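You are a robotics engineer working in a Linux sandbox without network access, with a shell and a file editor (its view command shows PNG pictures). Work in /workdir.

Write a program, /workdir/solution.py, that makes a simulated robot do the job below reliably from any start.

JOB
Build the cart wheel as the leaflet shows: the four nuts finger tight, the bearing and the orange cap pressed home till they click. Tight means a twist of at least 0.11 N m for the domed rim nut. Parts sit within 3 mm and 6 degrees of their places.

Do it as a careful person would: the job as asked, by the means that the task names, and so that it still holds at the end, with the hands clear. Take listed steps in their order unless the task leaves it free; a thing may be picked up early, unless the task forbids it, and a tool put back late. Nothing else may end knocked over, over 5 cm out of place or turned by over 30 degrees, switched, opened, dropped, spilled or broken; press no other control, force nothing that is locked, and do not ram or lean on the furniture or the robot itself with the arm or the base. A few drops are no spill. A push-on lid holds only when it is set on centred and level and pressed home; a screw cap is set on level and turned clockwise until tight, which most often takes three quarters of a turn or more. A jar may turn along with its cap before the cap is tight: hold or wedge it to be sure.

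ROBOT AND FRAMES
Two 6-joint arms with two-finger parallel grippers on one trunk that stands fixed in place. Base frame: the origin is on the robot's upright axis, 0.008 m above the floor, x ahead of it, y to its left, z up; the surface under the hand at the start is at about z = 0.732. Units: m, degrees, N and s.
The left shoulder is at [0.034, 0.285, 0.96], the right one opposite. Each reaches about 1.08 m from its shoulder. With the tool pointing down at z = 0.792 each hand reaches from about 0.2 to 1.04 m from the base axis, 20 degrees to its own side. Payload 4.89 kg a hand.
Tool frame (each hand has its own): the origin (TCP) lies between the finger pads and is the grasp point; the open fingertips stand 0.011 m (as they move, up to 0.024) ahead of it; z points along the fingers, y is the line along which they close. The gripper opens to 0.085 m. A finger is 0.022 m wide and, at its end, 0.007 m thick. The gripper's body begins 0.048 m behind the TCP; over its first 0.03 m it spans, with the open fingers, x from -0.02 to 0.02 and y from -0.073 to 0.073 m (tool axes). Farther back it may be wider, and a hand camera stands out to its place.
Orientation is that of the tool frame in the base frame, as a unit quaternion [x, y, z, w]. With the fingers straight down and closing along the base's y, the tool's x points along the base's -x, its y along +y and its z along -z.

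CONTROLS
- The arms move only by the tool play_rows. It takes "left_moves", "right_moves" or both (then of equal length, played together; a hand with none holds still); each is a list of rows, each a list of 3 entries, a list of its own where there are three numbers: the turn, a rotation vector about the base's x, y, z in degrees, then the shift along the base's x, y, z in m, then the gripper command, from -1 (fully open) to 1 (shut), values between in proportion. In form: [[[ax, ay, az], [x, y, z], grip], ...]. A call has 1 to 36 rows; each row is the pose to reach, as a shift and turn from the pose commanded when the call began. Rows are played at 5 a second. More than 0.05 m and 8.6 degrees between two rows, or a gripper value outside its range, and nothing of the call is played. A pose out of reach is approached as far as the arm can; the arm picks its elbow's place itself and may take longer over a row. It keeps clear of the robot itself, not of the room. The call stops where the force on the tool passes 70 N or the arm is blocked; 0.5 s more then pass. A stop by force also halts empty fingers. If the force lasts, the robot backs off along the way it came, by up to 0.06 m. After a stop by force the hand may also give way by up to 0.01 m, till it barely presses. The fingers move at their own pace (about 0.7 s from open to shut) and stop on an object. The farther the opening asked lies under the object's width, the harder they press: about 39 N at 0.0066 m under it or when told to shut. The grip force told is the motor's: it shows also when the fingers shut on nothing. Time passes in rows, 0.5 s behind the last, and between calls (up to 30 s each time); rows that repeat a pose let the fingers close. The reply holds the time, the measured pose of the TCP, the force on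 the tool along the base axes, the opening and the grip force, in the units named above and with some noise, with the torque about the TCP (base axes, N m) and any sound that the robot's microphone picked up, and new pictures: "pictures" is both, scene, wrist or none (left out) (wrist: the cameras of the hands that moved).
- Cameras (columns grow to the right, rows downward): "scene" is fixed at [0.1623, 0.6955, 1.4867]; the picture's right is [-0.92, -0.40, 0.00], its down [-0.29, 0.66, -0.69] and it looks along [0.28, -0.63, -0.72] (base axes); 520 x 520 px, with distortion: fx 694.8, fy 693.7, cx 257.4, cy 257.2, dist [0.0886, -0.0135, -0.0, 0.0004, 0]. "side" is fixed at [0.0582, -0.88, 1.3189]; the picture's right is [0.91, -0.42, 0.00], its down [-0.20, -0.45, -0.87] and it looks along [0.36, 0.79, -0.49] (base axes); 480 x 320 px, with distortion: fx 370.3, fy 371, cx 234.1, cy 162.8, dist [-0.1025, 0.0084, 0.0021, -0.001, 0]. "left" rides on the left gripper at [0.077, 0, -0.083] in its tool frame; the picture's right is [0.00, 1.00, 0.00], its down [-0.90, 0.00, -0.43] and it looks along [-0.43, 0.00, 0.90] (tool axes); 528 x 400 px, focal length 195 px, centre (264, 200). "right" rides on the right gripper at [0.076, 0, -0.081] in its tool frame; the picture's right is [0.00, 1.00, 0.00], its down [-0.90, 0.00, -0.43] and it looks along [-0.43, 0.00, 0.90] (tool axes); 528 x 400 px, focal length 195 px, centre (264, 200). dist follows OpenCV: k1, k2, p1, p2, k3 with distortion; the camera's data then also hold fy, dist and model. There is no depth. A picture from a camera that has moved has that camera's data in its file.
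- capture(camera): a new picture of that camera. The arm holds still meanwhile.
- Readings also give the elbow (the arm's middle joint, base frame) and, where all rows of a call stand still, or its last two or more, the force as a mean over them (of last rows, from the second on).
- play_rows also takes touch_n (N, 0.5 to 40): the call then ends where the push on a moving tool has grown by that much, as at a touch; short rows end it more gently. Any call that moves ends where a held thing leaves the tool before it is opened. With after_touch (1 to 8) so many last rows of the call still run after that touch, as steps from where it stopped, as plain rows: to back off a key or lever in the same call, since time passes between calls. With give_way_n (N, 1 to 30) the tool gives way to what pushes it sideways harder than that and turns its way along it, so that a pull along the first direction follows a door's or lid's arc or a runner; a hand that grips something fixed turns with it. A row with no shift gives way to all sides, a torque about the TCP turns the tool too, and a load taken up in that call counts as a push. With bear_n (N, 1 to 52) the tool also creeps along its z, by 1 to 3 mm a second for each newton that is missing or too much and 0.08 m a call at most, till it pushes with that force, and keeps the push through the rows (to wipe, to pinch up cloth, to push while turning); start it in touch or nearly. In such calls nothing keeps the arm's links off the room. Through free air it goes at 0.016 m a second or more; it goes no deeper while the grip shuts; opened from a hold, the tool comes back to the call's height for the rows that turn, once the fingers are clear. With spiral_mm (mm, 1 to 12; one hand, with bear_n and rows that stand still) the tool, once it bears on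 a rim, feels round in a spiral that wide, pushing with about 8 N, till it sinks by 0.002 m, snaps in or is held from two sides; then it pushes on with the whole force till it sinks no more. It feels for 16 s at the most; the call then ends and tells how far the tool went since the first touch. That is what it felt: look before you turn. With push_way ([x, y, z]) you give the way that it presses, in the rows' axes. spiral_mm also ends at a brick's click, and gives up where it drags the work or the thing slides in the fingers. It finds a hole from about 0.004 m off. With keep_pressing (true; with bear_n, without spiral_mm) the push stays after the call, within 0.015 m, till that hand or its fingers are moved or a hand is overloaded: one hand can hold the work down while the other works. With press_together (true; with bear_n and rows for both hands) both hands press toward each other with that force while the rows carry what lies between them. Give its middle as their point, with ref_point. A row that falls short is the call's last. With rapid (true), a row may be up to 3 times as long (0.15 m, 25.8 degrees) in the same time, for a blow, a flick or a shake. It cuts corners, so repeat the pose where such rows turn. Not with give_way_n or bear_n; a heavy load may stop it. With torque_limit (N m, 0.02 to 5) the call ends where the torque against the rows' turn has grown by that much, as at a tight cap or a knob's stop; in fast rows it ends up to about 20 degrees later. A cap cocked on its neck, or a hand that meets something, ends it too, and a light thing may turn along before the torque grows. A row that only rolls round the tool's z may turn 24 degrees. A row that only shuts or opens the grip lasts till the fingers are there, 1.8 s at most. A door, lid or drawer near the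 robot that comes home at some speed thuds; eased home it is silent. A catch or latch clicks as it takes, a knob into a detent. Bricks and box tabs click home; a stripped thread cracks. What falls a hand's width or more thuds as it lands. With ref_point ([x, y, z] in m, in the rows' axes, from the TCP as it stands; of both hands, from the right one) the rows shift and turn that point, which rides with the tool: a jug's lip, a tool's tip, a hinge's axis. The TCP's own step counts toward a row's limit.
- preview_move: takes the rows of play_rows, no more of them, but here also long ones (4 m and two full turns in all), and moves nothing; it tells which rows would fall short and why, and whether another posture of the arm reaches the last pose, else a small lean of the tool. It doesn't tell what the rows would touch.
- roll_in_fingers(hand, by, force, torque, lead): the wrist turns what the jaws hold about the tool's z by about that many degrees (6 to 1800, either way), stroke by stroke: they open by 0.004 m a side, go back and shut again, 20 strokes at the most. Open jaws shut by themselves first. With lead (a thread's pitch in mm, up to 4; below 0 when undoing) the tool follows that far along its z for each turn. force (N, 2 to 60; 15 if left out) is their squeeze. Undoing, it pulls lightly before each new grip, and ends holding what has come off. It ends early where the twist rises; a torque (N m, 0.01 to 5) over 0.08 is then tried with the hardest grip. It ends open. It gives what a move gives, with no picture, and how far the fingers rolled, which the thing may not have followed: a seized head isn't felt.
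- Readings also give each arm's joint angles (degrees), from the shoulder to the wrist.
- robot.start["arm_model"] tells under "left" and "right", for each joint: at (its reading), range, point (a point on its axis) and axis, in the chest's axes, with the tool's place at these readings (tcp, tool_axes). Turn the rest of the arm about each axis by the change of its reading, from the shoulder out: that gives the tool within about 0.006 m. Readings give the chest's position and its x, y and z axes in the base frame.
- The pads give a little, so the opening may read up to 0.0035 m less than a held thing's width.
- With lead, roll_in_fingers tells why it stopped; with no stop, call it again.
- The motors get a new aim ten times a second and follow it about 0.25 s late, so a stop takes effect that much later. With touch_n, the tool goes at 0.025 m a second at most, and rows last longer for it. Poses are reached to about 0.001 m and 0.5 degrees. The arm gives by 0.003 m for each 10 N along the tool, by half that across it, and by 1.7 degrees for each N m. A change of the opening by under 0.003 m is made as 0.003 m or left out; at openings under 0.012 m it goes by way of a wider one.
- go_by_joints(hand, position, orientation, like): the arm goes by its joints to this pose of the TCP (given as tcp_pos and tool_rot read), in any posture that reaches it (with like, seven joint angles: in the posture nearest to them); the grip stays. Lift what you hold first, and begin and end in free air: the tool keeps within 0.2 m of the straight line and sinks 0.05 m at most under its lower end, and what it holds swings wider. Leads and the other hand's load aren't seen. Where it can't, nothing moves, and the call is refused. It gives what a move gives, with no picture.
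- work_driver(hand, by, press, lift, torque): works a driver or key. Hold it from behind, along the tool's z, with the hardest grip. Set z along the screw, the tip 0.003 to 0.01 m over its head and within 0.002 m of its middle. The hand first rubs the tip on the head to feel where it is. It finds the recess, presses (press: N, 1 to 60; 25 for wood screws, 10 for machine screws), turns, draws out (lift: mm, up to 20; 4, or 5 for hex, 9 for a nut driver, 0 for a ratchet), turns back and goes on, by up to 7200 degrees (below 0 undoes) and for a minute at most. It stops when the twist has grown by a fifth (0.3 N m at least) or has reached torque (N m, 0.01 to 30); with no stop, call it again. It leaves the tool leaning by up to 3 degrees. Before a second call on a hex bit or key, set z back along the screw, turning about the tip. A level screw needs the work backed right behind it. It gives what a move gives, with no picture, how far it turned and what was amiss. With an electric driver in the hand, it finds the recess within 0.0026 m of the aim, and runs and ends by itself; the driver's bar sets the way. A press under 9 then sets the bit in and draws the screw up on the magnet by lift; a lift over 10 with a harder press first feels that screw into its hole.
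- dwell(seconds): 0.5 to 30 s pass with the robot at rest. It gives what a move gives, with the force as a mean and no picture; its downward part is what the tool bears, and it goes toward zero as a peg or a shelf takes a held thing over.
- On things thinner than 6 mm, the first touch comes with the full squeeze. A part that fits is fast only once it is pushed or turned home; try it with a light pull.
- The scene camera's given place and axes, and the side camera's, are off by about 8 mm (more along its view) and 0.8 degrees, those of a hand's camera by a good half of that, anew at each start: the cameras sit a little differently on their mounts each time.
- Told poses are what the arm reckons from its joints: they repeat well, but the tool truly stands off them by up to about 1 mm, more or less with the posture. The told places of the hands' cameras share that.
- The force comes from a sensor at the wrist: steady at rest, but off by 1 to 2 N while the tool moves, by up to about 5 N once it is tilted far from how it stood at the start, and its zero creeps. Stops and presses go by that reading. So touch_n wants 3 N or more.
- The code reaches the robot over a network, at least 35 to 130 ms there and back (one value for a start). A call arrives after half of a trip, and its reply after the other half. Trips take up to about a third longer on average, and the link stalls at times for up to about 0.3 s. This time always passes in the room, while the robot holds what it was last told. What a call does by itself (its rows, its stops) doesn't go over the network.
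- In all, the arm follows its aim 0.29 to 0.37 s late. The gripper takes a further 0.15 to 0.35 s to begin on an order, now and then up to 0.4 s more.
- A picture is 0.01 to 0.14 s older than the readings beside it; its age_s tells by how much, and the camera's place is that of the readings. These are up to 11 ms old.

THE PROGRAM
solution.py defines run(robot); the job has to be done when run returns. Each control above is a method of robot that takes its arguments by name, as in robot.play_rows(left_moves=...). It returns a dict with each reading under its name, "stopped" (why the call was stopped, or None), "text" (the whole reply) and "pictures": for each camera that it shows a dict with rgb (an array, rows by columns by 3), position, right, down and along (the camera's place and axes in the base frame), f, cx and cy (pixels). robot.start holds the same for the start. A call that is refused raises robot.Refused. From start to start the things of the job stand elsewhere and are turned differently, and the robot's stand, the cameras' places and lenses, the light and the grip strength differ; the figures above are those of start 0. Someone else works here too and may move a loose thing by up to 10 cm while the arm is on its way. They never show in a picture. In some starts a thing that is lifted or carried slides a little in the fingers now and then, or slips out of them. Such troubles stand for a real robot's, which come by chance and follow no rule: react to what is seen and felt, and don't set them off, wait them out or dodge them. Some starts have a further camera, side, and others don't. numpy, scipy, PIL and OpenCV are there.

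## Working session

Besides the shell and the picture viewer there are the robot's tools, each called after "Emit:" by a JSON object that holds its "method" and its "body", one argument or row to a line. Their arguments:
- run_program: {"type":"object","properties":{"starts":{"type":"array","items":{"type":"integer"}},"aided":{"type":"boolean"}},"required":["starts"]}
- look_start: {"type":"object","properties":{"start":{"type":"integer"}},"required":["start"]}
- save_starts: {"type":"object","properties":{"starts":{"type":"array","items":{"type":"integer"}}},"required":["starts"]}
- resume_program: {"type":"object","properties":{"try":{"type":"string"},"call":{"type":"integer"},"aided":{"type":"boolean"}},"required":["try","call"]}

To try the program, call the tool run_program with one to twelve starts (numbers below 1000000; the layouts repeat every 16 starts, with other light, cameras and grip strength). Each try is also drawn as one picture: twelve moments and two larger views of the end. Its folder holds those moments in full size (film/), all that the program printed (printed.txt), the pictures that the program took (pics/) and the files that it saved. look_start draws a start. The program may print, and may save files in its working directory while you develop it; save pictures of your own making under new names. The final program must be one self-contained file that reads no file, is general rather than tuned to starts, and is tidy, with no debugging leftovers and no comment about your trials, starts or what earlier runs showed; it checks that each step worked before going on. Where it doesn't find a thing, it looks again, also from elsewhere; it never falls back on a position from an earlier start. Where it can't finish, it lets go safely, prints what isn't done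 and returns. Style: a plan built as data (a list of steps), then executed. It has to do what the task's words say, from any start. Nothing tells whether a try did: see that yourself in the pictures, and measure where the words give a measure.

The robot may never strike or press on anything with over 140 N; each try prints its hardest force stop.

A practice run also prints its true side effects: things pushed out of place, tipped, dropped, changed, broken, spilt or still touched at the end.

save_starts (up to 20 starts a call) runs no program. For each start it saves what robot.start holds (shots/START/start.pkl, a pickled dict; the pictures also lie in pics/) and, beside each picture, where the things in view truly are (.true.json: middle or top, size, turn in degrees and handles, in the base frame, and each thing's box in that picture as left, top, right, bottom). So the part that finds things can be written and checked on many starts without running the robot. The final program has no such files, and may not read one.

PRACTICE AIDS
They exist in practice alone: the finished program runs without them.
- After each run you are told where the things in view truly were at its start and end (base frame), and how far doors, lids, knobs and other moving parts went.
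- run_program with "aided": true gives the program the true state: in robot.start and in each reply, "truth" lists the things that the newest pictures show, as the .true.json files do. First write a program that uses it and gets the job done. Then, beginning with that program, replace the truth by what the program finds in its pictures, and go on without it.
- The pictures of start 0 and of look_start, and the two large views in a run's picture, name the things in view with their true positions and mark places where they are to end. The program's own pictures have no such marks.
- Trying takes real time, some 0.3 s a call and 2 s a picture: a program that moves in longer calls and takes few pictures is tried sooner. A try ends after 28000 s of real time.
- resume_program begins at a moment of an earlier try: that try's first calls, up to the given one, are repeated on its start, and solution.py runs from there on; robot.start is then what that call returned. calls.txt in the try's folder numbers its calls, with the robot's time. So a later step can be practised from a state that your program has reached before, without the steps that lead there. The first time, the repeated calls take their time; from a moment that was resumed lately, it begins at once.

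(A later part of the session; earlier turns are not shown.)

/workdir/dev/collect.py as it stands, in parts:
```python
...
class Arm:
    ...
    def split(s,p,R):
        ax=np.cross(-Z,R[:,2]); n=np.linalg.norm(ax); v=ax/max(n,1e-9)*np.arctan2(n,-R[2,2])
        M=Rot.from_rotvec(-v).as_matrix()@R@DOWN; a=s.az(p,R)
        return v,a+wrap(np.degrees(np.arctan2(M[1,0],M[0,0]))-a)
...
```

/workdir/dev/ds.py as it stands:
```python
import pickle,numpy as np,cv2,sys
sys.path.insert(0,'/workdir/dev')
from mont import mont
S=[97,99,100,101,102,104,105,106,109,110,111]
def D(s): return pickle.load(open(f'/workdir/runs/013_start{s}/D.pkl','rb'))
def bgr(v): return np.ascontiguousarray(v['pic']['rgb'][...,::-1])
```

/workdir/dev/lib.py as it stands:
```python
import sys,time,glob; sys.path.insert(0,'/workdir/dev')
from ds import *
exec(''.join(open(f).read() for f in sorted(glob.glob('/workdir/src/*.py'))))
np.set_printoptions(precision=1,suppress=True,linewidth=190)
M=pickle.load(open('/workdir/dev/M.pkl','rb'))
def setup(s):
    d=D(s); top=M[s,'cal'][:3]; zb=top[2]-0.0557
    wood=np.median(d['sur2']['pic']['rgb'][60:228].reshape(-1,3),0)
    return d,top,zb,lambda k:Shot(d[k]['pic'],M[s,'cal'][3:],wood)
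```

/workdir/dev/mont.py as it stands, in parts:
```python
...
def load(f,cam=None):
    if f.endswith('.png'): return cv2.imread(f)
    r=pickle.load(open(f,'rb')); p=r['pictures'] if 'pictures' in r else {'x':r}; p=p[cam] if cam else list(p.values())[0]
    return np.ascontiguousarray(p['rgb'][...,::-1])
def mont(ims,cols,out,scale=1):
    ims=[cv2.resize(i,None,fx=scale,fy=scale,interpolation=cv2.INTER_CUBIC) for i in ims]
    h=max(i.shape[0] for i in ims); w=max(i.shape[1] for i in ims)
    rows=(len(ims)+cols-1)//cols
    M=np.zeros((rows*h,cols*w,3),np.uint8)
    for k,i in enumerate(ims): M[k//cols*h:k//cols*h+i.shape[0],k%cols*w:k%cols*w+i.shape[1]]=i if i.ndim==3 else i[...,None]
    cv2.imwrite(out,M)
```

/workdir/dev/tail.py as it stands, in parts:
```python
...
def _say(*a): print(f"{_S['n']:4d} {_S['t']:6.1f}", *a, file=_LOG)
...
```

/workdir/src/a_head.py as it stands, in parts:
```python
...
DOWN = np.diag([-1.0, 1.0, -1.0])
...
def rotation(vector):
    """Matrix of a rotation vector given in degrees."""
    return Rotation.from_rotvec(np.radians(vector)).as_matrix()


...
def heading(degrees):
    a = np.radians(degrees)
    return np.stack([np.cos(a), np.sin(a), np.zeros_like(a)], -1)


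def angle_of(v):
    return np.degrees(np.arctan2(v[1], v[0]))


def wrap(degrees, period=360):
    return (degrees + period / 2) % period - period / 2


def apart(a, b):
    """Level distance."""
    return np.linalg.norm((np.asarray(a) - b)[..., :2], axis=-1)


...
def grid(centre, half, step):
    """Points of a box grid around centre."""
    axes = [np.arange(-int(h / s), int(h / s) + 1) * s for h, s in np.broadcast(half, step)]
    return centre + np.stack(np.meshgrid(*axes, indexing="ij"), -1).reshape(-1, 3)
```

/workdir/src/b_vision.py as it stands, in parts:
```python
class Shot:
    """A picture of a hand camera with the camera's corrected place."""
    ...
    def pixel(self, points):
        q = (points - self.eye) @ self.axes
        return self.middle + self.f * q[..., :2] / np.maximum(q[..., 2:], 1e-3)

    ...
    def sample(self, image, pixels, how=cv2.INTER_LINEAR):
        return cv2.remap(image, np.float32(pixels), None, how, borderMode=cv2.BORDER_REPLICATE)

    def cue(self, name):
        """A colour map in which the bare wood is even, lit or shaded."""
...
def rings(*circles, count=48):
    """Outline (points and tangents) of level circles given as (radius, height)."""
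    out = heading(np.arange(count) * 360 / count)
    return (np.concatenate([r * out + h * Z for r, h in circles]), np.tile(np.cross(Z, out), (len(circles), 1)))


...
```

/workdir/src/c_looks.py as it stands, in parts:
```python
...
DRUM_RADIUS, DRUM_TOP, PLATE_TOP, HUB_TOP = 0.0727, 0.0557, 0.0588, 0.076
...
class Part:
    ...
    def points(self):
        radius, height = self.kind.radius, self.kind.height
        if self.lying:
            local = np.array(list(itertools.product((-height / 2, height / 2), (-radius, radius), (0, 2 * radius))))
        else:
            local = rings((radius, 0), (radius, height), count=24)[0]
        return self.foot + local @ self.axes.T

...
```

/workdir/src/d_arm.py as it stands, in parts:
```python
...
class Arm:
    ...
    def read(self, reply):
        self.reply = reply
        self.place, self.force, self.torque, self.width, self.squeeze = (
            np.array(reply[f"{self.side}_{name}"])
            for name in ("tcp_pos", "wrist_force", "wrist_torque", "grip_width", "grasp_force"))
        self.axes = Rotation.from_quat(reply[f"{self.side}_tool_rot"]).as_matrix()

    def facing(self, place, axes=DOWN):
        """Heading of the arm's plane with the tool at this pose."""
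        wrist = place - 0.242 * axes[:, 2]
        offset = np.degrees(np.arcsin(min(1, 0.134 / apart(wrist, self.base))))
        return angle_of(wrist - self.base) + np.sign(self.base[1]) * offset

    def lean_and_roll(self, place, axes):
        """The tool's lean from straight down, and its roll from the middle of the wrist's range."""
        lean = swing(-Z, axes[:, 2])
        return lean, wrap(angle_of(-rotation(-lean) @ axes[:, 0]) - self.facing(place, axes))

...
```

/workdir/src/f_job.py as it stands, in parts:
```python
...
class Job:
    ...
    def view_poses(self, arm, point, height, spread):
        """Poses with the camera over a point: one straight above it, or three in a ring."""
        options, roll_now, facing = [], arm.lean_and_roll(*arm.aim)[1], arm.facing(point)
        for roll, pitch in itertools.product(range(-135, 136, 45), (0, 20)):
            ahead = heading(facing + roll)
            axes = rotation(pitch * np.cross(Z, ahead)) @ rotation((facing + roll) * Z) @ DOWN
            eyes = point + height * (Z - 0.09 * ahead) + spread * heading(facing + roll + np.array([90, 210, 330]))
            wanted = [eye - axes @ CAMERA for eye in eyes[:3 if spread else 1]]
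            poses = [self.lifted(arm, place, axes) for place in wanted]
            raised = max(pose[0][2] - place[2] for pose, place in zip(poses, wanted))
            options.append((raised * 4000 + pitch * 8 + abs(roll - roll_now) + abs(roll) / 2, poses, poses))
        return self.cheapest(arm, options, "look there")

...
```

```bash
        bench.loose += [part for part in distinct(found) if all(apart(part.foot, old.foot) > 0.02 for old in known)]

    def find(self, kind, near=None):
        """A loose part of this kind as it rests now; the search widens till one is found."""
        bench = self.bench
        near = self.right.place if near is None else near
        for spots in (None, [bench.in_board(near)[:2]], *SWEEPS):
            if spots:
                self.survey(spots)
            for guess in sorted((part for part in bench.loose if part.kind is kind), key=lambda part: apart(part.foot, near)):
                found = [part for part in self.inspect(guess.foot) if part.kind is kind]
                if found:
                    return min(found, key=lambda part: apart(part.foot, guess.foot))
                self.survey([bench.in_board(guess.foot)[:2]])
        raise Trouble(f"no {kind.name} is to be seen")

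    def find_big(self, arm, kind):
        """The tyre or the plate as it rests now."""
        bench = self.bench
        old = next(part for part in bench.loose if part.kind is kind)
        guess = old.foot
        for rise in (0, 0, 0.08, 0, 0.12, 0):
            shots = self.views(arm, at_height(guess, bench.board[2]), 2.5 * kind.radius + rise, 0.03)
            rough, _ = best_place(shots, OUTLINES[kind], grid(at_height(guess, bench.board[2]), (0.2, 0.2, 0), 0.004), 2.5)
            part = fit_round(shots, kind, rough, 0.012)
            if part.score > 0.35 and apart(part.foot, guess) < 0.025 and not rise:
                if kind is PLATE:
                    part.axes = part.axes @ rotation(best_turn(shots, lambda turn, _: hole_outline(part, turn)) * Z)
                part = self.grounded(part) if part.lean() < 2.5 else part
                bench.loose[bench.loose.index(old)] = part
                return part
            guess = part.foot if part.score > 0.2 else guess
        raise Trouble(f"the {kind.name} is not to be seen")

    def calibrate(self, arm):
        """Where the rim stands for this arm, and how its camera truly sits."""
        shots, centre = [], self.bench.centre
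        for roll, lean, ahead in ((-120, 0 * X, 0.03), (0, 25 * X, 0), (0, -20 * Y, 0), (120, 0 * X, 0.03)):
            options = []
            for away in (0, 12, 24):
                turn = rotation((arm.facing(centre) + roll) * Z)
                axes = rotation(away * heading(arm.facing(centre) - 90)) @ turn @ rotation(lean) @ DOWN
                place, _ = self.lifted(arm, centre + ahead * turn[:, 0], axes)
                options.append((away, [(place + 0.012 * Z, axes)], (place + 0.012 * Z, axes)))
            self.travel(arm, *self.cheapest(arm, options, "look at the rim"), pictures="wrist")
            shots.append(arm.shot())
        centre, arm.mount = fit_mount(shots, centre)
        return centre, shots

    def measure_wheel(self):
        """Look at the wheel again, as it has some play on the board."""
        bench = self.bench
        shots = self.views(self.right, bench.centre + PLATE_TOP * Z, 0.17, 0.04)
        edge = rings((PLATE.radius, PLATE_TOP), count=90) if PLATE in bench.fitted else DRUM_OUTLINE
        centre, score = best_place(shots, edge, grid(bench.centre, (0.02, 0.02, 0), 0.001), 1.5)
        if score < 0.25:
            raise Trouble("the wheel is not where it was")
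        bench.centre = at_height(fit_outline(shots, lambda x, _: placed(edge, x, np.eye(3)), centre), bench.centre[2])
        turn = best_turn(shots, lambda turn, shot: stud_outline(bench.centre, turn, shot))
        bench.stud_turn += wrap(turn - bench.stud_turn, 90)
        return shots

    # Handling

    def grasps(self, part):
        """The ways to grip a part, as (cost, grasp, width between the pads)."""
        kind = part.kind
        period = {WASHER: 45, NUT: 60}.get(kind, 15)
        tips = 0.0008 if part.lying else -0.005 if self.on_peg(part) else kind.tips
        for turn, lean in itertools.product(range(0, 360, 15), (0, 6, -6, 12, -12, 20, -20)):
            width, shift, rough, cost = 2 * kind.radius, np.zeros(3), part.lean() > 9, abs(lean) * 4
            if part.lying:
                along, across = abs(heading(turn))[1::-1]
                width = kind.height * along + 2.2 * kind.radius * across
                rough = turn != 0 or not 6 <= lean <= 12
                cost = cost + 3 * abs(wrap(turn, 90)) if rough else 12 - lean
                shift[0] = 0 if rough else kind.height / 2 - min(0.011, 0.26 * kind.height)
            elif kind is TYRE:
                width, shift[1] = TYRE.radius - TYRE_BORE, (TYRE.radius + TYRE_BORE) / 2
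            elif kind is not PLATE:
                rough = rough or lean != 0 or turn % period != 0
            opening = kind.opening + width - 2 * kind.radius
            axes = part.axes @ rotation(turn * Z) @ rotation(lean * Y) @ FINGERS_DOWN
            shift[2] = tips + 0.011 * abs(np.sin(np.radians(lean)))
            for aside in (0, -0.005, 0.005) if rough else (0,):
                place = part.foot + part.axes @ rotation(turn * Z) @ (shift + aside * X) - fingertip(width) * axes[:, 2]
                yield cost + 400 * rough + 4000 * abs(aside), Grasp(part, place, axes, opening, rough), width

    def on_peg(self, part):
        return part.kind is WASHER and abs(part.foot[2] - self.bench.board[2] - PEG_SEAT) < 0.003

    def choose_grasp(self, arm, part):
        options, blocks, roll_now = [], self.bench.obstacles(but=part), arm.lean_and_roll(*arm.aim)[1]
        for cost, grasp, width in self.grasps(part):
            room = self.bench.room(grasp.place + hand_points(grasp.opening, width) @ grasp.axes.T, blocks)
            if room > 0.001:
                roll = arm.lean_and_roll(grasp.place, grasp.axes)[1]
                cost += 1e4 * max(0, 0.008 - room) + 0.05 * abs(roll - roll_now) + 0.05 * abs(roll)
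                options.append((cost, [(grasp.place + 0.06 * Z, grasp.axes), (grasp.place, grasp.axes)], grasp))
        return self.cheapest(arm, options, f"grip the {part.kind.name}")

    def take(self, arm, part):
        """Grip a part and lift it."""
        grasp, kind = self.choose_grasp(arm, part), part.kind
        flat_washer = kind is WASHER and not self.on_peg(part)
        to_ground = flat_washer or kind is NUT or part.lying
        tips = grasp.place[2] + fingertip(grasp.opening) * grasp.axes[2, 2]
        hover = part.points()[:, 2].max() - tips + 0.014
        arm.opening = grasp.opening
        self.settle_at(arm, grasp.place + hover * Z, grasp.axes)
        ground = 0 if flat_washer else 0.0008 if part.lying else kind.tips
        touched = arm.lower(grasp.place - to_ground * ground * Z, grasp.axes, 0.004 * to_ground)
        if touched and arm.place[2] > grasp.place[2] + 0.002:
            arm.rise(hover)
            raise Trouble(f"the fingers met something on their way to the {kind.name}")
        if flat_washer:
            arm.rise(-0.003)
        elif touched:
            arm.rise(ground if to_ground else 0.001)
        arm.grip(kind.shut)
        if not arm.holds(kind):
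            arm.grip(grasp.opening)
            arm.rise(hover)
            raise Trouble(f"the fingers did not get the {kind.name}")
        arm.load = grasp
        self.bench.loose.remove(part)
        arm.rise(0.008, step=0.002 if flat_washer or kind is TYRE else 0.004)
        return grasp

    def put_down(self, arm, turns, lying):
        """Set the held part on a free place of the board, turned by one of the given matrices."""
        bench, grasp = self.bench, arm.load
        kind, blocks, options = grasp.part.kind, bench.obstacles(), []
        release = min(FULL_OPENING, float(arm.width) + 0.011)
        hand = hand_points(release, float(arm.width))
        size = max(kind.radius, kind.height / 2)
        places = [bench.on_board(x, y) for x, y, _ in grid(0, (*(BOARD_HALF - size - 0.02), 0), 0.02)]

        def drawback(place):
            room = bench.room(place[None], blocks) - size
            return 3000 * max(0, 0.05 - room) + 100 * apart(place, arm.place) + 1e4 * max(0, 0.17 + size - apart(place, bench.centre))

        for place in sorted(places, key=drawback)[:12]:
            for cost, turn in turns(place):
                tcp, axes = grasp.pose_for(np.zeros(3), turn)
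                load = tcp + grasp.carried() @ axes.T
                lowest = min(load[:, 2].min(), (tcp + hand @ axes.T)[:, 2].min())
                tcp += place - at_height(load.mean(0), lowest)
                room = bench.room(tcp + hand @ axes.T, blocks)
                if room > 0.003:
                    cost += drawback(place) + 3000 * max(0, 0.02 - room) + 0.1 * np.linalg.norm(rotvec(turn))
                    options.append((cost, [(tcp + 0.05 * Z, axes), (tcp, axes)], (place, turn, tcp, axes)))
        place, turn, tcp, axes = self.cheapest(arm, options, f"set the {kind.name} down")
        self.travel(arm, tcp + 0.012 * Z, axes)
        arm.lower(tcp, axes, 0.008, force=3)
        resting = turn @ grasp.part.axes if lying == grasp.part.lying else rotation(
            (angle_of(axes[:, 1]) + 90 + 30 * (arm.width > 0.0138)) * Z)
        arm.let_go(release)
        bench.loose.append(Part(kind, place, resting, lying))
        arm.rise(0.02)
        return place

    def park(self, arm):
        grasp = arm.load
        return self.put_down(arm, lambda _: [(0, grasp.levelled(spin)) for spin in range(-180, 180, 30)], grasp.part.lying)

    def stand_up(self, arm):
        """Tip the hand over, so that the part which lay along its x is set on its foot."""
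        grasp = arm.load

        def turns(place):
            return [(abs(aside - 90) / 2, rotation((arm.facing(place) + aside) * Z) @ rotation(-STANDING_TILT * Y)
                     @ FINGERS_DOWN @ grasp.axes.T) for aside in range(30, 151, 20)]
        return self.put_down(arm, turns, False)

    def fetch(self, kind):
        """Take up a part of this kind upright and from above, after laying or standing it in the open if need be."""
        arm, near = self.right, None
        for _ in range(6):
            grasp = self.take(arm, self.find(kind, near))
            if not (grasp.rough or grasp.part.lying):
                return
            near = self.park(arm) if grasp.rough else self.stand_up(arm)
        raise Trouble(f"the {kind.name} does not come upright into the hand")

    def offer(self, arm, foot, spins=range(-180, 180, 15), cost=lambda place, axes: 0):
        """Bring the held part level over its seat, its foot a little above this place."""
        grasp, options = arm.load, []
        for spin in spins:
            pose = grasp.pose_for(foot, grasp.levelled(spin))
            options.append((cost(*pose) + 0.1 * abs(spin), [(pose[0] + 0.03 * Z, pose[1]), pose], pose))
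        place, axes = self.cheapest(arm, options, f"bring the {grasp.part.kind.name} to its seat")
        self.settle_at(arm, place + 0.008 * Z, axes, self.round_hub(arm, place))
        return place, axes

    def round_hub(self, arm, place):
        """A station that keeps a small part from passing over the open hub."""
        along = unit((place - arm.place) * [1, 1, 0])
        aside = np.cross(Z, along)
        to_hub = self.bench.centre - place
        if arm.load.part.kind not in (WASHER, NUT) or to_hub @ along > 0 or abs(to_hub @ aside) > 0.04:
            return []
        return [(at_height(self.bench.centre - np.copysign(0.065, to_hub @ aside) * aside, place[2]), arm.aim[1])]

    def insert(self, arm, place, axes, depth, enough, spiral=3):
        """Lower the held part by up to depth below place, feeling for the way in; tells how far it went."""
        arm.lower(place, axes, 0.004, force=3) or arm.lower(place - depth * Z, axes, 0.003, force=3)
        for _ in range(2):
            if place[2] - arm.place[2] < enough:
                arm.play([arm.aim] * 4, bear_n=6, spiral_mm=spiral)
        return place[2] - arm.place[2]

    def feel_height(self, arm, point, force=4, axes=None):
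        """The height at which the shut fingers touch, near the height of a point."""
        arm.opening = 0.014
        axes = rotation(arm.facing(point) * Z) @ DOWN if axes is None else axes
        place = point + fingertip(arm.opening) * Z
        self.settle_at(arm, place + 0.015 * Z, axes)
        arm.lower(place, axes, 0.008, force)
        return arm.place[2] - fingertip(arm.opening)

    def press_home(self, kind, top):
        """Press on the part in the hub till it clicks, and check that it is down."""
        arm, point = self.right, self.bench.centre + top * Z
        self.feel_height(arm, point + 0.003 * Z, axes=arm.aim[1])
        for force in (20, 35, 50):
            arm.play([arm.aim] * 8, bear_n=force)
            clicked = any(word in arm.reply["text"] for word in ("snap", "click"))
            if clicked:
                break
        height = arm.place[2] - fingertip(arm.opening)
        arm.rise(0.03, step=0.01)
        if not clicked and height > point[2] + 0.001:
            raise Trouble(f"the {kind.name} did not click home")

    # Steps

    def find_rim(self):
        """Find the rim from high up, then close by, and feel its height."""
        arm = self.right
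        self.withdraw(self.left)
        arm.opening, self.bench, self.overview = FULL_OPENING, None, []
        arm.rise(max(0.01, HIGH - arm.aim[0][2]), step=0.04)
        for x, y in ((0.52, -0.22), (0.72, -0.22), (0.69, 0.0), (0.52, 0.02)):
            arm.glide(arm.line(arm.aim, (np.array([x, y, HIGH - 0.02]), DOWN), 0.05, 22), pictures="wrist")
            self.overview.append(arm.shot())
        space = grid(np.array([0.6, 0, 0.752]), (0.28, 0.26, 0.025), (0.005, 0.005, 0.008))
        self.bench = Bench(best_place(self.overview, RIM_OUTLINE, space, 2)[0])
        centre, shots = self.calibrate(arm)
        bench = self.bench = Bench(centre)
        bench.stud_turn = best_turn(shots, lambda turn, shot: stud_outline(centre, turn, shot))
        bench.board_axes = rotation((bench.stud_turn - 45) * Z)
        between = centre + STUD_CIRCLE * heading(bench.stud_turn - 135) + DRUM_TOP * Z
        centre[2] = self.feel_height(arm, between) - DRUM_TOP
        arm.rise(0.03)

    def find_board(self):
        """Fit the board's edges, take the wood's colour and spot the plate."""
        bench, arm = self.bench, self.right
        for shot in self.overview:
            shot.remount(arm.mount)
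        wood = []
        for shot in self.overview:
            pixels = shot.pixel(bench.centre + rings((0.12, 0), (0.15, 0))[0])
            wood += list(shot.sample(shot.rgb, pixels[None])[0, shot.shows(pixels)])
        arm.wood = np.median(wood, 0)
        places = grid(bench.centre, (0.28, 0.5, 0), 0.004)
        foot, _ = best_place(self.overview, OUTLINES[PLATE], places[apart(places, bench.centre) > 0.15], 2)
        bench.loose = [Part(PLATE, foot, np.eye(3))]

    def find_tyre(self):
        bench, arm, shots = self.bench, self.left, []
        for x in (-0.06, 0.08):
            place = bench.on_board(x, 0.36)
            self.travel(arm, np.array([max(0.45, place[0]), max(0.36, place[1]), HIGH]), DOWN, pictures="wrist")
            shots.append(arm.shot())
        places = grid(bench.on_board(0, 0.3), (0.28, 0.28, 0), 0.005)
        foot, _ = best_place(shots, OUTLINES[TYRE], places[apart(places, bench.centre) > 0.19], 2.5)
        bench.loose.append(Part(TYRE, foot, np.eye(3)))

    def find_small_parts(self):
        bench = self.bench
        self.survey(SWEEPS[0])
        washers = [part for part in bench.loose if part.kind is WASHER]
        for washer in washers:
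            washer.axes = bench.board_axes @ rotation(22.5 * Z)
        bench.pegs = [at_height(washer.foot, bench.board[2]) for washer in washers]

    def clear_tyre_seat(self):
        """Lay aside what the tyre would cover or wall in."""
        bench, arm = self.bench, self.right
        for _ in range(10):
            close = [part for part in bench.loose if part.kind not in OUTLINES
                     and apart(part.foot, bench.centre) < TYRE.radius + (0.018 if part.kind is WASHER else 0.04)]
            if not close:
                return
            self.take(arm, self.find(close[0].kind, close[0].foot))
            self.park(arm)
        raise Trouble("parts are still in the tyre's way")

    def fit_tyre(self):
        bench, arm = self.bench, self.left
        self.withdraw(self.right)
        if self.left_offset is None:
            self.left_offset = self.calibrate(arm)[0] - bench.centre
        centre = bench.centre + self.left_offset
        if TYRE not in bench.fitted:
            self.take(arm, self.find_big(arm, TYRE))
            arm.rise(0.03, step=0.006)
            pose = self.offer(arm, centre + DRUM_TOP * Z, cost=lambda place, axes: 300 * apart(place, arm.base))
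            depth = TYRE.tips - 0.003
            if self.insert(arm, *pose, depth - 0.003, 0.008, spiral=6) < 0.008:
                raise Trouble("the tyre does not go over the rim")
            arm.let_go(0.062)
            bench.fitted.append(TYRE)
            arm.rise(0.04)
        tops = [self.feel_height(arm, centre + 0.1 * heading(turn) + DRUM_TOP * Z, force=12) for turn in (60, 180)]
        self.withdraw(arm)
        if max(tops) > centre[2] + DRUM_TOP + 0.003:
            raise Trouble("the tyre is not down on the rim")

    def fit_plate(self):
        bench, arm = self.bench, self.right
        self.measure_wheel()
        grasp = self.take(arm, self.find_big(arm, PLATE))
        spin = wrap(bench.stud_turn - angle_of(grasp.levelled(0) @ grasp.part.axes[:, 0]), 90)
        pose = self.offer(arm, bench.centre + HUB_TOP * Z, spin + np.array([-180, -90, 0, 90]))
        depth = HUB_TOP - DRUM_TOP
        if self.insert(arm, *pose, depth, depth - 0.006) < depth - 0.006:
            raise Trouble("the face plate does not go over the studs")
        arm.let_go(PLATE.opening)
        bench.fitted.append(PLATE)
        arm.rise(0.04)

    def fit_washer(self, stud):
        bench, arm = self.bench, self.right
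        self.fetch(WASHER)
        outward = unit(bench.stud(stud) - bench.centre)
        pose = self.offer(arm, bench.stud(stud) + STUD_TOP * Z, cost=lambda place, axes: 100 * abs(axes[:, 1] @ outward))
        depth = pose[0][2] - fingertip(0.021) - bench.centre[2] - PLATE_TOP
        if self.insert(arm, *pose, depth, depth - 0.003) < depth - 0.003:
            raise Trouble("the washer does not go over the stud")
        arm.let_go(0.032)
        arm.rise(0.03)

    def fit_nut(self, stud):
        bench, arm = self.bench, self.right
        self.fetch(NUT)
        pose = self.offer(arm, bench.stud(stud) + STUD_TOP * Z, range(-180, 180, 5),
                          lambda *pose: 10 * abs(arm.lean_and_roll(*pose)[1] - 155))
        self.insert(arm, *pose, 0.003, 0.0018, spiral=2)
        self.screw_down(arm)
        arm.let_go(NUT.opening)
        arm.rise(0.03)

    def twist(self, arm, degrees, rate=24.0, **options):
        """Turn the hand clockwise about the stud; a shut hand follows the thread."""
        count = int(abs(degrees) / rate) + 1
        feed = THREAD_PITCH * max(0, degrees) / 360 * Z
        return arm.play([(arm.aim[0] - k * feed, rotation(-k * degrees * Z) @ arm.aim[1])
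                         for k in np.arange(1, count + 1) / count], rapid=True, **options)

    def screw_down(self, arm):
        for stroke in range(12):
            roll = arm.lean_and_roll(*arm.aim)[1]
            if self.twist(arm, 300, torque_limit=0.1):
                while abs(arm.torque[2]) < TIGHT and arm.lean_and_roll(*arm.aim)[1] > -160:
                    self.twist(arm, 3)
            if abs(arm.torque[2]) >= TIGHT:
                return
            grasp = arm.load
            arm.let_go(0.021)
            self.twist(arm, -60 * int((165 - arm.lean_and_roll(*arm.aim)[1]) / 60))
            arm.load = grasp
            arm.grip(NUT.shut)
        raise Trouble("the nut does not come tight")

    def set_in_hub(self, kind, depth):
        bench, arm = self.bench, self.right
        if kind not in bench.fitted:
            self.fetch(kind)
            pose = self.offer(arm, bench.centre + HUB_TOP * Z, cost=lambda place, axes: abs(
                wrap(angle_of(axes[:, 1]) - bench.stud_turn - 45, 90)))
            if self.insert(arm, *pose, depth, depth - 0.003) < depth - 0.003:
                raise Trouble(f"the {kind.name} does not go into its seat")
            arm.let_go(kind.opening)
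            bench.fitted.append(kind)
            arm.rise(0.025)

    def fit_tube(self):
        self.set_in_hub(TUBE, TUBE.tips)

    def fit_bearing(self):
        self.set_in_hub(BEARING, BEARING.tips)
        self.press_home(BEARING, 0.078)

    def fit_cap(self):
        self.set_in_hub(CAP, 0.004)
        self.press_home(CAP, 0.082)

    def hands_clear(self):
        self.withdraw(self.right)

    def recover(self):
        """After a step has failed: lay aside what is still held, and look for what has fallen."""
        for arm in (self.left, self.right):
            if arm.load and arm.holds(arm.load.part.kind):
                arm.rise(0.02, step=0.005)
                self.park(arm)
            elif arm.load:
                part = arm.load.part
                foot = arm.place + arm.axes @ arm.load.carried().mean(0)
                arm.let_go(part.kind.opening)
                self.bench.loose.append(replace(part, foot=at_height(foot, self.bench.levels(foot, 1e-6)[0])))
                arm.rise(0.02)


SWEEPS = (
    [(-0.13, 0.07), (-0.13, -0.14), (0.04, -0.15), (0.09, -0.44), (-0.11, -0.48), (-0.12, -0.31)],
    [(x, y) for x, ys in ((-0.17, (0.2, 0, -0.2, -0.4, -0.6)), (0, (-0.58, -0.38, -0.2, 0, 0.2)),
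                          (0.15, (0.15, -0.05, -0.25)), (0.2, (-0.42, -0.6))) for y in ys],
)

PLAN = [
    ("find the rim", Job.find_rim),
    ("find the board and the face plate", Job.find_board),
    ("find the tyre", Job.find_tyre),
    ("find the small parts", Job.find_small_parts),
    ("make room for the tyre", Job.clear_tyre_seat),
    ("put the tyre on the rim", Job.fit_tyre),
    ("put on the face plate", Job.fit_plate),
    ("measure the studs", Job.measure_wheel),
    *[(f"put on washer {k + 1}", Job.fit_washer, k) for k in range(4)],
    ("measure the studs", Job.measure_wheel),
    *[(f"screw on nut {n + 1}", Job.fit_nut, k) for n, k in enumerate((0, 2, 1, 3))],
    ("measure the hub", Job.measure_wheel),
    ("put in the spacer tube", Job.fit_tube),
    ("press in the bearing", Job.fit_bearing),
    ("press on the cap", Job.fit_cap),
    ("take the hands clear", Job.hands_clear),
]
TRIES = 6


def attempt(action, *arguments):
    try:
        action(*arguments)
        return True
    except Trouble as trouble:
        print(trouble)
        return False


def run(robot):
    job = Job(robot)
    for index, (_, action, *arguments) in enumerate(PLAN):
        for _ in range(TRIES):
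            if attempt(action, job, *arguments):
                break
            any(attempt(job.recover) for _ in range(3))
        else:
            attempt(job.hands_clear)
            print("Not done:", "; ".join(step[0] for step in PLAN[index:]))
            return
    print("The wheel is built.")
E
cat > dev/tail.py <<'E'


# ---------------------------------------------------------------- development logging
import sys, time, pickle, traceback
np.set_printoptions(precision=1, suppress=True, linewidth=220)
_LOG = open("log.txt", "w", buffering=1)
_S = dict(n=0, t=0, truth={}, job=None, pics={}, last=[])
def _say(*a): print(f"{_S['n']:4d} {_S['t']:6.1f}", *a, file=_LOG)
def _mm(p):
    j = _S["job"]
    return (j.bench.in_board(np.array(p)) if j and j.bench else np.array(p)) * 1e3
def _true(name, p):
    c = [t for t in _S["last"] if name.split()[-1] == t["name"].split()[-1]]
    return min(c, key=lambda t: np.linalg.norm(np.array(t["centre"]) - p), default=None)
def _part(p):
    t = _true(p.kind.name, p.foot)
    e = "" if t is None else f" err={(p.foot - at_height(t['centre'], t['foot_top_z'][0])) * 1e3} dyaw={wrap(angle_of(p.axes[:, 0]) - t['yaw']):.0f} tilt={t['tilt']}"
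    return f"<{p.kind.name.split()[-1]}{' lying' * p.lying} {_mm(p.foot).round()} lean={p.lean():.0f} s={p.score:.2f}{e}>"
class _Robot:
    def __init__(s, robot): s.r = robot; s.start = robot.start; s.Refused = robot.Refused
    def preview_move(s, **k):
        r = s.r.preview_move(**k); _S["n"] += 1
        if "every row" not in r["text"]: _say("      preview", r["text"][:130])
        return r
    def play_rows(s, **k):
        side = "left" if "left_moves" in k else "right"
        r = s.r.play_rows(**k); _S["n"] += 1; _S["t"] = r["t"]; _S["last"] = r.get("truth") or _S["last"]
        f, names = sys._getframe(2), []
        while f and len(names) < 2:
            if not f.f_code.co_name.startswith(("_", "<")): names.append(f.f_code.co_name)
            f = f.f_back
        extra = [l.split("): ")[-1][:48] for l in r["text"].split("\n") if not l.startswith(("left_", "right_", "chest", "t:")) and "joints allow" not in l and "so far" not in l and "pics/" not in l]
        p = np.array(r[side + "_tcp_pos"]); arm = getattr(_S["job"], side); held = ""
        if arm.load and r.get("truth"):
            t = _true(arm.load.part.kind.name, p)
            if t:
                R = Rotation.from_quat(r[side + "_tool_rot"]).as_matrix()
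                held = f"held{((np.array(t['centre']) - p) @ R - arm.load.carried().mean(0)) * 1e3} tilt={t['tilt']}"
        _say("    ", "<".join(names), side[0], len(k[side + "_moves"]), _mm(p), "F", np.array(r[side + "_wrist_force"]).round(), f"Tz={r[side + '_wrist_torque'][2]} w={r[side + '_grip_width'] * 1e3:.1f}/{r[side + '_grasp_force']:.0f}", held, *extra, "PIC" * bool(r["pictures"]))
        if r["pictures"]:
            pic = dict(r["pictures"][side]); pic["rgb"] = cv2.imencode(".png", pic["rgb"])[1]
            with open("shots.pkl", "ab") as f: pickle.dump((_S["n"], pic, arm.mount, arm.wood, r.get("truth"), _S["job"].bench and (_S["job"].bench.centre, _S["job"].bench.stud_turn)), f)
        return r
def _wrap(name, show):
    f = getattr(Job, name)
    def _g(self, *a, **k):
        r = f(self, *a, **k); _say("  " + name, show(self, r, *a)); return r
    setattr(Job, name, _g)
def _wheel(j, *a):
    t = _true("rim", j.bench.centre)
    return f"{j.bench.centre * 1e3} {j.bench.stud_turn:.1f} " + (f"err {(j.bench.centre - t['centre'] + 0.038 * Z) * 1e3} {wrap(j.bench.stud_turn - t['yaw'] - 45, 90):.1f}" if t else "")
_wrap("inspect", lambda j, r, *a: " ".join(map(_part, r)))
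_wrap("survey", lambda j, r, *a: " ".join(_part(p).split(" lean")[0] + f" {p.score:.2f}>" for p in j.bench.loose))
_wrap("find_big", lambda j, r, *a: _part(r))
_wrap("choose_grasp", lambda j, r, arm, p: f"rough={r.rough} lean,roll={arm.lean_and_roll(r.place, r.axes)} open={r.opening * 1e3:.0f}")
_wrap("insert", lambda j, r, *a: f"{r * 1e3:.1f} of {a[3] * 1e3:.1f}")
_wrap("feel_height", lambda j, r, *a: f"{(r - j.bench.centre[2]) * 1e3:.1f}")
_wrap("calibrate", lambda j, r, arm: f"{r[0] * 1e3} {arm.mount * 1e3}")
_wrap("measure_wheel", _wheel)
_init = Job.__init__
def _newinit(self, robot): _init(self, robot); _S["job"] = self
Job.__init__ = _newinit
def attempt(action, *arguments):
    name = action.__name__
    _say("STEP", name, *arguments[1:])
    try:
        (getattr(Job, name) if arguments else action)(*arguments); return True
    except Trouble as trouble:
        _say("TROUBLE", name, trouble); return False
_run = run
def run(robot):
    try: _run(_Robot(robot)); _say("END", f"cpu={time.process_time():.0f}")
    except Exception: _say("CRASH", traceback.format_exc()); print("CRASH")
E
cat > dev/build.sh <<'E'
#!/bin/bash
cd /workdir; cat src/*.py > solution.py; [ "$1" = final ] || cat dev/tail.py >> solution.py; python3 -m py_compile solution.py && wc -l solution.py
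E
chmod +x dev/build.sh; dev/build.sh; python3 -m pyflakes solution.py 2>&1 | head
```

```text
 0.002 0.53 [-0.   0.9  0.5] 0.5 0.84 1.4
 0.048 0.27 [-20.2  -4.9  11.1] 0.7 0.21 1.3
 0.003 0.61 [0.3 0.4 1.2] 1.2 0.72 1.4
 0.003 0.42 [0.7 0.8 0.3] 0.5 0.84 1.4
 0.005 0.55 [0.5 0.4 0.1] 0.7 0.84 1.3
 0.004 0.51 [-0.3  0.1 -0.1] 0.1 0.79 1.4
 0.002 0.42 [ 0.1 -0.7 -0.4] 0.2 0.85 1.3
 0.001 0.53 [-0.7  0.5 -1. ] 0.5 0.82 1.4
 0.003 0.42 [ 0.1  0.  -0.8] 0.5 0.86 1.4
 0.002 0.57 [0.1 0.9 1.3] 0.5 0.80 1.4
 0.001 0.27 [-0.2 -0.1  1. ] 0.4 0.82 1.4
1295 solution.py
python3.13: No module named pyflakes
```

```bash
cd /workdir; cat > dev/ed.py <<'E'
import glob
def sub(old,new,count=1):
    hits=[f for f in sorted(glob.glob('/workdir/src/*.py'))+['/workdir/dev/tail.py'] if old in open(f).read()]
    assert len(hits)==1 and (open(hits[0]).read().count(old)==count), (hits,old[:80])
    s=open(hits[0]).read(); open(hits[0],'w').write(s.replace(old,new))
def redef(name,new):
    "replace a def (function or method) by name"
    import re
    hits=[]
    for f in sorted(glob.glob('/workdir/src/*.py')):
        s=open(f).read()
        for m in re.finditer(rf'^( *)def {name}\(.*?\n(?:\1 .*\n|\n(?=\n*\1 ))*',s,re.M): hits.append((f,s,m))
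    assert len(hits)==1,(name,len(hits))
    f,s,m=hits[0]; new=new.strip('\n')
    open(f,'w').write(s[:m.start()]+new+'\n'+s[m.end():] if new else s[:m.start()]+s[m.end():].lstrip('\n'))
E
cd dev; python3 - <<'E'
from ed import *
sub('''        for roll, pitch in itertools.product(range(-135, 136, 45), (0, 20)):
            ahead = heading(facing + roll)
            axes = rotation(pitch * np.cross(Z, ahead)) @ rotation((facing + roll) * Z) @ DOWN
            eyes = point + height * (Z - 0.09 * ahead) + spread * heading(facing + roll + np.array([90, 210, 330]))
''','''        ring = height * (Z - 0.09 * X) + spread * heading(np.array([60, 180, 300]))
        for roll, pitch in itertools.product(range(-135, 136, 45), (0, 18, -18)):
            turn = rotation(pitch * heading(facing + 90)) @ rotation((facing + roll) * Z)
            axes, eyes = turn @ DOWN, point + ring @ turn.T
''')
sub("raised * 4000 + pitch * 8","raised * 4000 + abs(pitch) * 20")
sub("local = rings((radius, 0), (radius, height), count=24)[0]","local = rings((radius, 0), (radius, height), (radius / 2, 0), (radius / 2, height), count=24)[0]")
sub("yield cost + 400 * rough + 4000 * abs(aside), Grasp","cost_here = cost + 400 * rough + 4000 * abs(aside) + 1000 * abs(axes[2, 1])\n                yield cost_here, Grasp")
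sub("cost=lambda place, axes: 300 * apart(place, arm.base))","cost=lambda place, axes: 300 * apart(place, arm.base) + self.off_gap(axes))")
sub('''cost=lambda place, axes: abs(
                wrap(angle_of(axes[:, 1]) - bench.stud_turn - 45, 90)))''','cost=lambda place, axes: self.off_gap(axes))')
sub('''    def round_hub(self''','''    def off_gap(self, axes):
        """By how many degrees the fingers' line is off a gap between the studs."""
        return abs(wrap(angle_of(axes[:, 1]) - self.bench.stud_turn - 45, 90))

    def round_hub(self''')
sub("centre + 0.1 * heading(turn) + DRUM_TOP * Z, force=12) for turn in (60, 180)]","centre + 0.1 * heading(arm.facing(centre) + turn) + DRUM_TOP * Z, force=12)\n                for turn in (-95, 95)]")
E
grep -v rapid ../runs/013_start97/log.txt | cut -c1-120 | awk 'NR%4==0' | head -6; ./build.sh
```

```text
34.1 right n=1 d=[ 0.  0. 40.] err=[-0.4  0.1 -0.6] dR=[0. 0. 0.] F=[-0.6  0.1 -0.7] w=0.0852 {} None
44.8 right n=1 d=[0. 0. 5.] err=[-0.5  0.3  0.3] dR=[0. 0. 0.] F=[-0.2 -0.2 -0.7] w=0.0852 {} None
56.1 right n=1 d=[ 0.  0. 40.] err=[-0.3  0.4 -0.3] dR=[0. 0. 0.] F=[-0.6  0.  -0.4] w=0.0852 {} None
67.2 right n=1 d=[ 0.  0. 40.] err=[-0.3  0.3  0.4] dR=[ 0.  -0.1  0. ] F=[-0.3  0.2 -0.4] w=0.0852 {} None
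77.7 right n=1 d=[ 0.  0. 40.] err=[-0.2  0.4  0.3] dR=[-0.1  0.   0. ] F=[-0.1  0.  -0.3] w=0.0852 {} None
1300 solution.py
```

Emit:
{"method": "run_program", "body": {
  "starts": [97],
  "aided": true
}}

```text
start 97: the program ran to its end; ended at 146 s after 93 calls; force stops 0; side effects: none; picture: runs/015_start97/film.png
truly, at the start (base frame, m): flat-free tyre middle [0.527, 0.362, 0.774], turned 14.0 degrees; rim face plate middle [0.603, -0.207, 0.755], turned -64.0 degrees; bearing spacer tube middle [0.434, -0.446, 0.746], turned 8.0 degrees; rim washer middle [0.38, 0.122, 0.758], turned -84.0 degrees; rim washer middle [0.386, 0.061, 0.758], turned -84.0 degrees; rim washer middle [0.392, -0.001, 0.758], turned -84.0 degrees; rim washer middle [0.398, -0.063, 0.758], turned -84.0 degrees; wheel bearing middle [0.665, -0.395, 0.749], turned 7.0 degrees; hub dust cap middle [0.512, -0.458, 0.742], turned 66.0 degrees; domed rim nut middle [0.377, -0.324, 0.742], turned 100.0 degrees; domed rim nut middle [0.401, -0.218, 0.754], turned 78.0 degrees; domed rim nut middle [0.453, -0.098, 0.754], turned -13.0 degrees; domed rim nut middle [0.41, -0.373, 0.754], turned 138.0 degrees; wheel rim middle [0.518, 0.03, 0.786], turned -84.0 degrees; cart wheel kit board middle [0.518, 0.03, 0.752], turned -84.0 degrees; cart wheel leaflet middle [0.825, 0.156, 0.869], turned -83.0 degrees
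truly, at the end (base frame, m): flat-free tyre middle [0.527, 0.362, 0.774], turned 14.0 degrees; rim face plate middle [0.603, -0.207, 0.755], turned -64.0 degrees; bearing spacer tube middle [0.434, -0.446, 0.746], turned 8.0 degrees; rim washer middle [0.38, 0.122, 0.758], turned -84.0 degrees; rim washer middle [0.622, 0.181, 0.749], turned -114.0 degrees; rim washer middle [0.381, 0.198, 0.749], turned -84.0 degrees; rim washer middle [0.398, -0.063, 0.758], turned -84.0 degrees; wheel bearing middle [0.665, -0.395, 0.749], turned 7.0 degrees; hub dust cap middle [0.512, -0.458, 0.742], turned 66.0 degrees; domed rim nut middle [0.377, -0.324, 0.742], turned 100.0 degrees; domed rim nut middle [0.401, -0.218, 0.754], turned 78.0 degrees; domed rim nut middle [0.454, -0.137, 0.754], turned -14.0 degrees; domed rim nut middle [0.41, -0.373, 0.754], turned 138.0 degrees; cart wheel leaflet middle [0.825, 0.156, 0.869], turned -83.0 degrees; wheel rim middle [0.518, 0.03, 0.786], turned -84.0 degrees
CRASH
```

```bash
cd /workdir; cat > dev/lg.sh <<'E'
#!/bin/bash
# lg.sh RUN START [from to] : summary, or the detail between two call numbers
f=$(ls -d /workdir/runs/*$1_start$2)/log.txt
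if [ -z "$3" ]; then grep -v -E '^ *[0-9]+ +[0-9.]+ {5}' $f | cut -c1-${W:-330}; else awk -v a=$3 -v b=$4 '$1>=a && $1<=b' $f | tr -s ' ' | cut -c1-${W:-220}; fi
E
chmod +x dev/lg.sh; dev/lg.sh 015 97
```

```text
   0    0.0 STEP find_rim
  15   24.6   calibrate [517.9  30.5 748.2] [1.9 0.3 0.7 1.4 4.7 8.1]
  18   32.3   feel_height 55.2
  19   33.4 STEP find_board
  19   33.4 STEP find_tyre
  21   38.2 STEP find_small_parts
  33   54.5   survey <plate [  61. -243.    0.] 0.00> <tyre [ 33. 332.   0.] 0.00> <cap [ -54. -485.  -12.] 0.96> <nut lying [-147. -391.    0.] 0.93> <nut lying [ -77. -122.    0.] 0.93> <nut lying [-141. -236.    0.] 0.93> <nut lying [-176. -339.  -12.] 0.88> <tube lying [-130. -466.  -12.] 0.86> <washer [-127.  -17.    4.] 0.
  33   54.5 STEP clear_tyre_seat
  37   60.5   inspect <nut lying [ -77. -121.    0.] lean=0 s=0.94 err=[ 0.3  0.2 -0.3] dyaw=-90 tilt=90>
  38   60.5   choose_grasp rough=False lean,roll=(array([11.7, -2.7,  0. ]), np.float64(58.941117867542175)) open=24
  53   84.2   inspect <washer [-129.  -19.    9.] lean=0 s=0.70 err=[-0.5 -0.2 -0.3] dyaw=112 tilt=0>
  54   84.2   choose_grasp rough=False lean,roll=(array([ 0., -0.,  0.]), np.float64(80.99022121769673)) open=28
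  68  106.5   inspect <washer [-128.   43.    9.] lean=0 s=0.62 err=[ 0.3  0.1 -0.3] dyaw=112 tilt=0>
  69  106.5   choose_grasp rough=False lean,roll=(array([ 0., -0.,  0.]), np.float64(30.569272185768227)) open=28
  79  124.1 STEP fit_tyre
  89  139.2   calibrate [517.8  31.  748.8] [ -0.1   2.2   4.2 -18.3   5.2  -3.9]
  93  146.0   find_big <tyre [ 41. 331.   0.] lean=0 s=0.93 err=[-0.6  2.4 -0.3] dyaw=-14 tilt=0>
  93  146.0 CRASH Traceback (most recent call last):
  File "solution.py", line 1299, in run
    try: _run(_Robot(robot)); _say("END", f"cpu={time.process_time():.0f}")
         ~~~~^^^^^^^^^^^^^^^
  File "solution.py", line 1220, in run
    if attempt(action, job, *arguments):
       ~~~~~~~^^^^^^^^^^^^^^^^^^^^^^^^^
  File "solution.py", line 1294, in attempt
    (getattr(Job, name) if arguments else action)(*arguments); return True
    ~~~~~~~~~~~~~~~~~~~~~~~~~~~~~~~~~~~~~~~~~~~~~^^^^^^^^^^^^
  File "solution.py", line 1070, in fit_tyre
    self.take(arm, self.find_big(arm, TYRE))
    ~~~~~~~~~^^^^^^^^^^^^^^^^^^^^^^^^^^^^^^^
  File "solution.py", line 862, in take
    grasp, kind = self.choose_grasp(arm, part), part.kind
                  ~~~~~~~~~~~~~~~~~^^^^^^^^^^^
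  File "solution.py", line 1274, in _g
    r = f(self, *a, **k); _say("  " + name, show(self, r, *a)); return r
  File "solution.py", line 853, in choose_grasp
    room = self.bench.room(grasp.place + hand_points(grasp.opening, width) @ grasp.axes.T, blocks)
                                         ~~~~~~~~~~~^^^^^^^^^^^^^^^^^^^^^^
  File "solution.py", line 429, in hand_points
    for y in np.linspace(y0, y1, int((y1 - y0) / 0.015) + 2)])
             ~~~~~~~~~~~^^^^^^^^^^^^^^^^^^^^^^^^^^^^^^^^^^^^
    raise ValueError(
        f"Number of samples, {num}, must be non-negative."
    )
ValueError: Number of samples, -3, must be non-negative.
```

```bash
cd /workdir/dev; python3 - <<'E'
from ed import *
sub("opening = kind.opening + width - 2 * kind.radius","opening = kind.opening + part.lying * (width - 2 * kind.radius)")
sub('_say("CRASH", traceback.format_exc())','_say("CRASH", traceback.format_exc()[-700:])')
sub('lean,roll={arm.lean_and_roll(r.place, r.axes)}','lean={np.linalg.norm(arm.lean_and_roll(r.place, r.axes)[0]):.0f} roll={arm.lean_and_roll(r.place, r.axes)[1]:.0f}')
E
./build.sh
cat >> lib.py <<'E'
def shots_of(run,start):
    out={}
    with open(glob.glob(f'/workdir/runs/*{run}_start{start}/shots.pkl')[0],'rb') as f:
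        while True:
            try: n,pic,mount,wood,truth,b=pickle.load(f)
            except EOFError: break
            out[n]=(pic,mount,wood,truth,b)
    class G(dict):
        def __call__(s,n):
            pic,mount,wood,truth,b=s[n]; x=Shot(dict(pic,rgb=cv2.imdecode(pic['rgb'],1)),mount,wood); x.truth=truth; x.b=b; x.raw=np.ascontiguousarray(cv2.imdecode(pic['rgb'],1)[...,::-1]); return x
    return G(out)
def ortho(x,c,half,im=None,res=0.0004):
    P=grid(np.array(c),(half,half,0),res); n=int(round(len(P)**.5)); return x.sample(x.raw if im is None else im,x.pixel(P.reshape(n,n,3)),cv2.INTER_CUBIC)
def g8(a,k=300): return np.clip(128+k*a,0,255).astype(np.uint8)
E
cat > t8.py <<'E'
from lib import *
ims=[]
for s in S:
    d,top,zb,sh=setup(s)
    for k in [k for k in d if k.startswith('washers')][1:3]:
        x=sh(k); x.raw=bgr(d[k]); t=min([t for t in d[k]['truth'] if 'washer' in t['name']],key=lambda t:apart(t['centre'],x.eye))
        r,g,b=cv2.split(x.rgb/np.float32(x.wood))
        ims+=[ortho(x,t['centre'],0.02),g8(ortho(x,t['centre'],0.02,x.cue('brass'))),g8(ortho(x,t['centre'],0.02,(g-0.5*b-0.5*r)/(cv2.GaussianBlur(g,(0,0),12)+0.15)),500)]
mont(ims,12,'/workdir/v/a.png')
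E
python3 t8.py
```

```text
1300 solution.py
```

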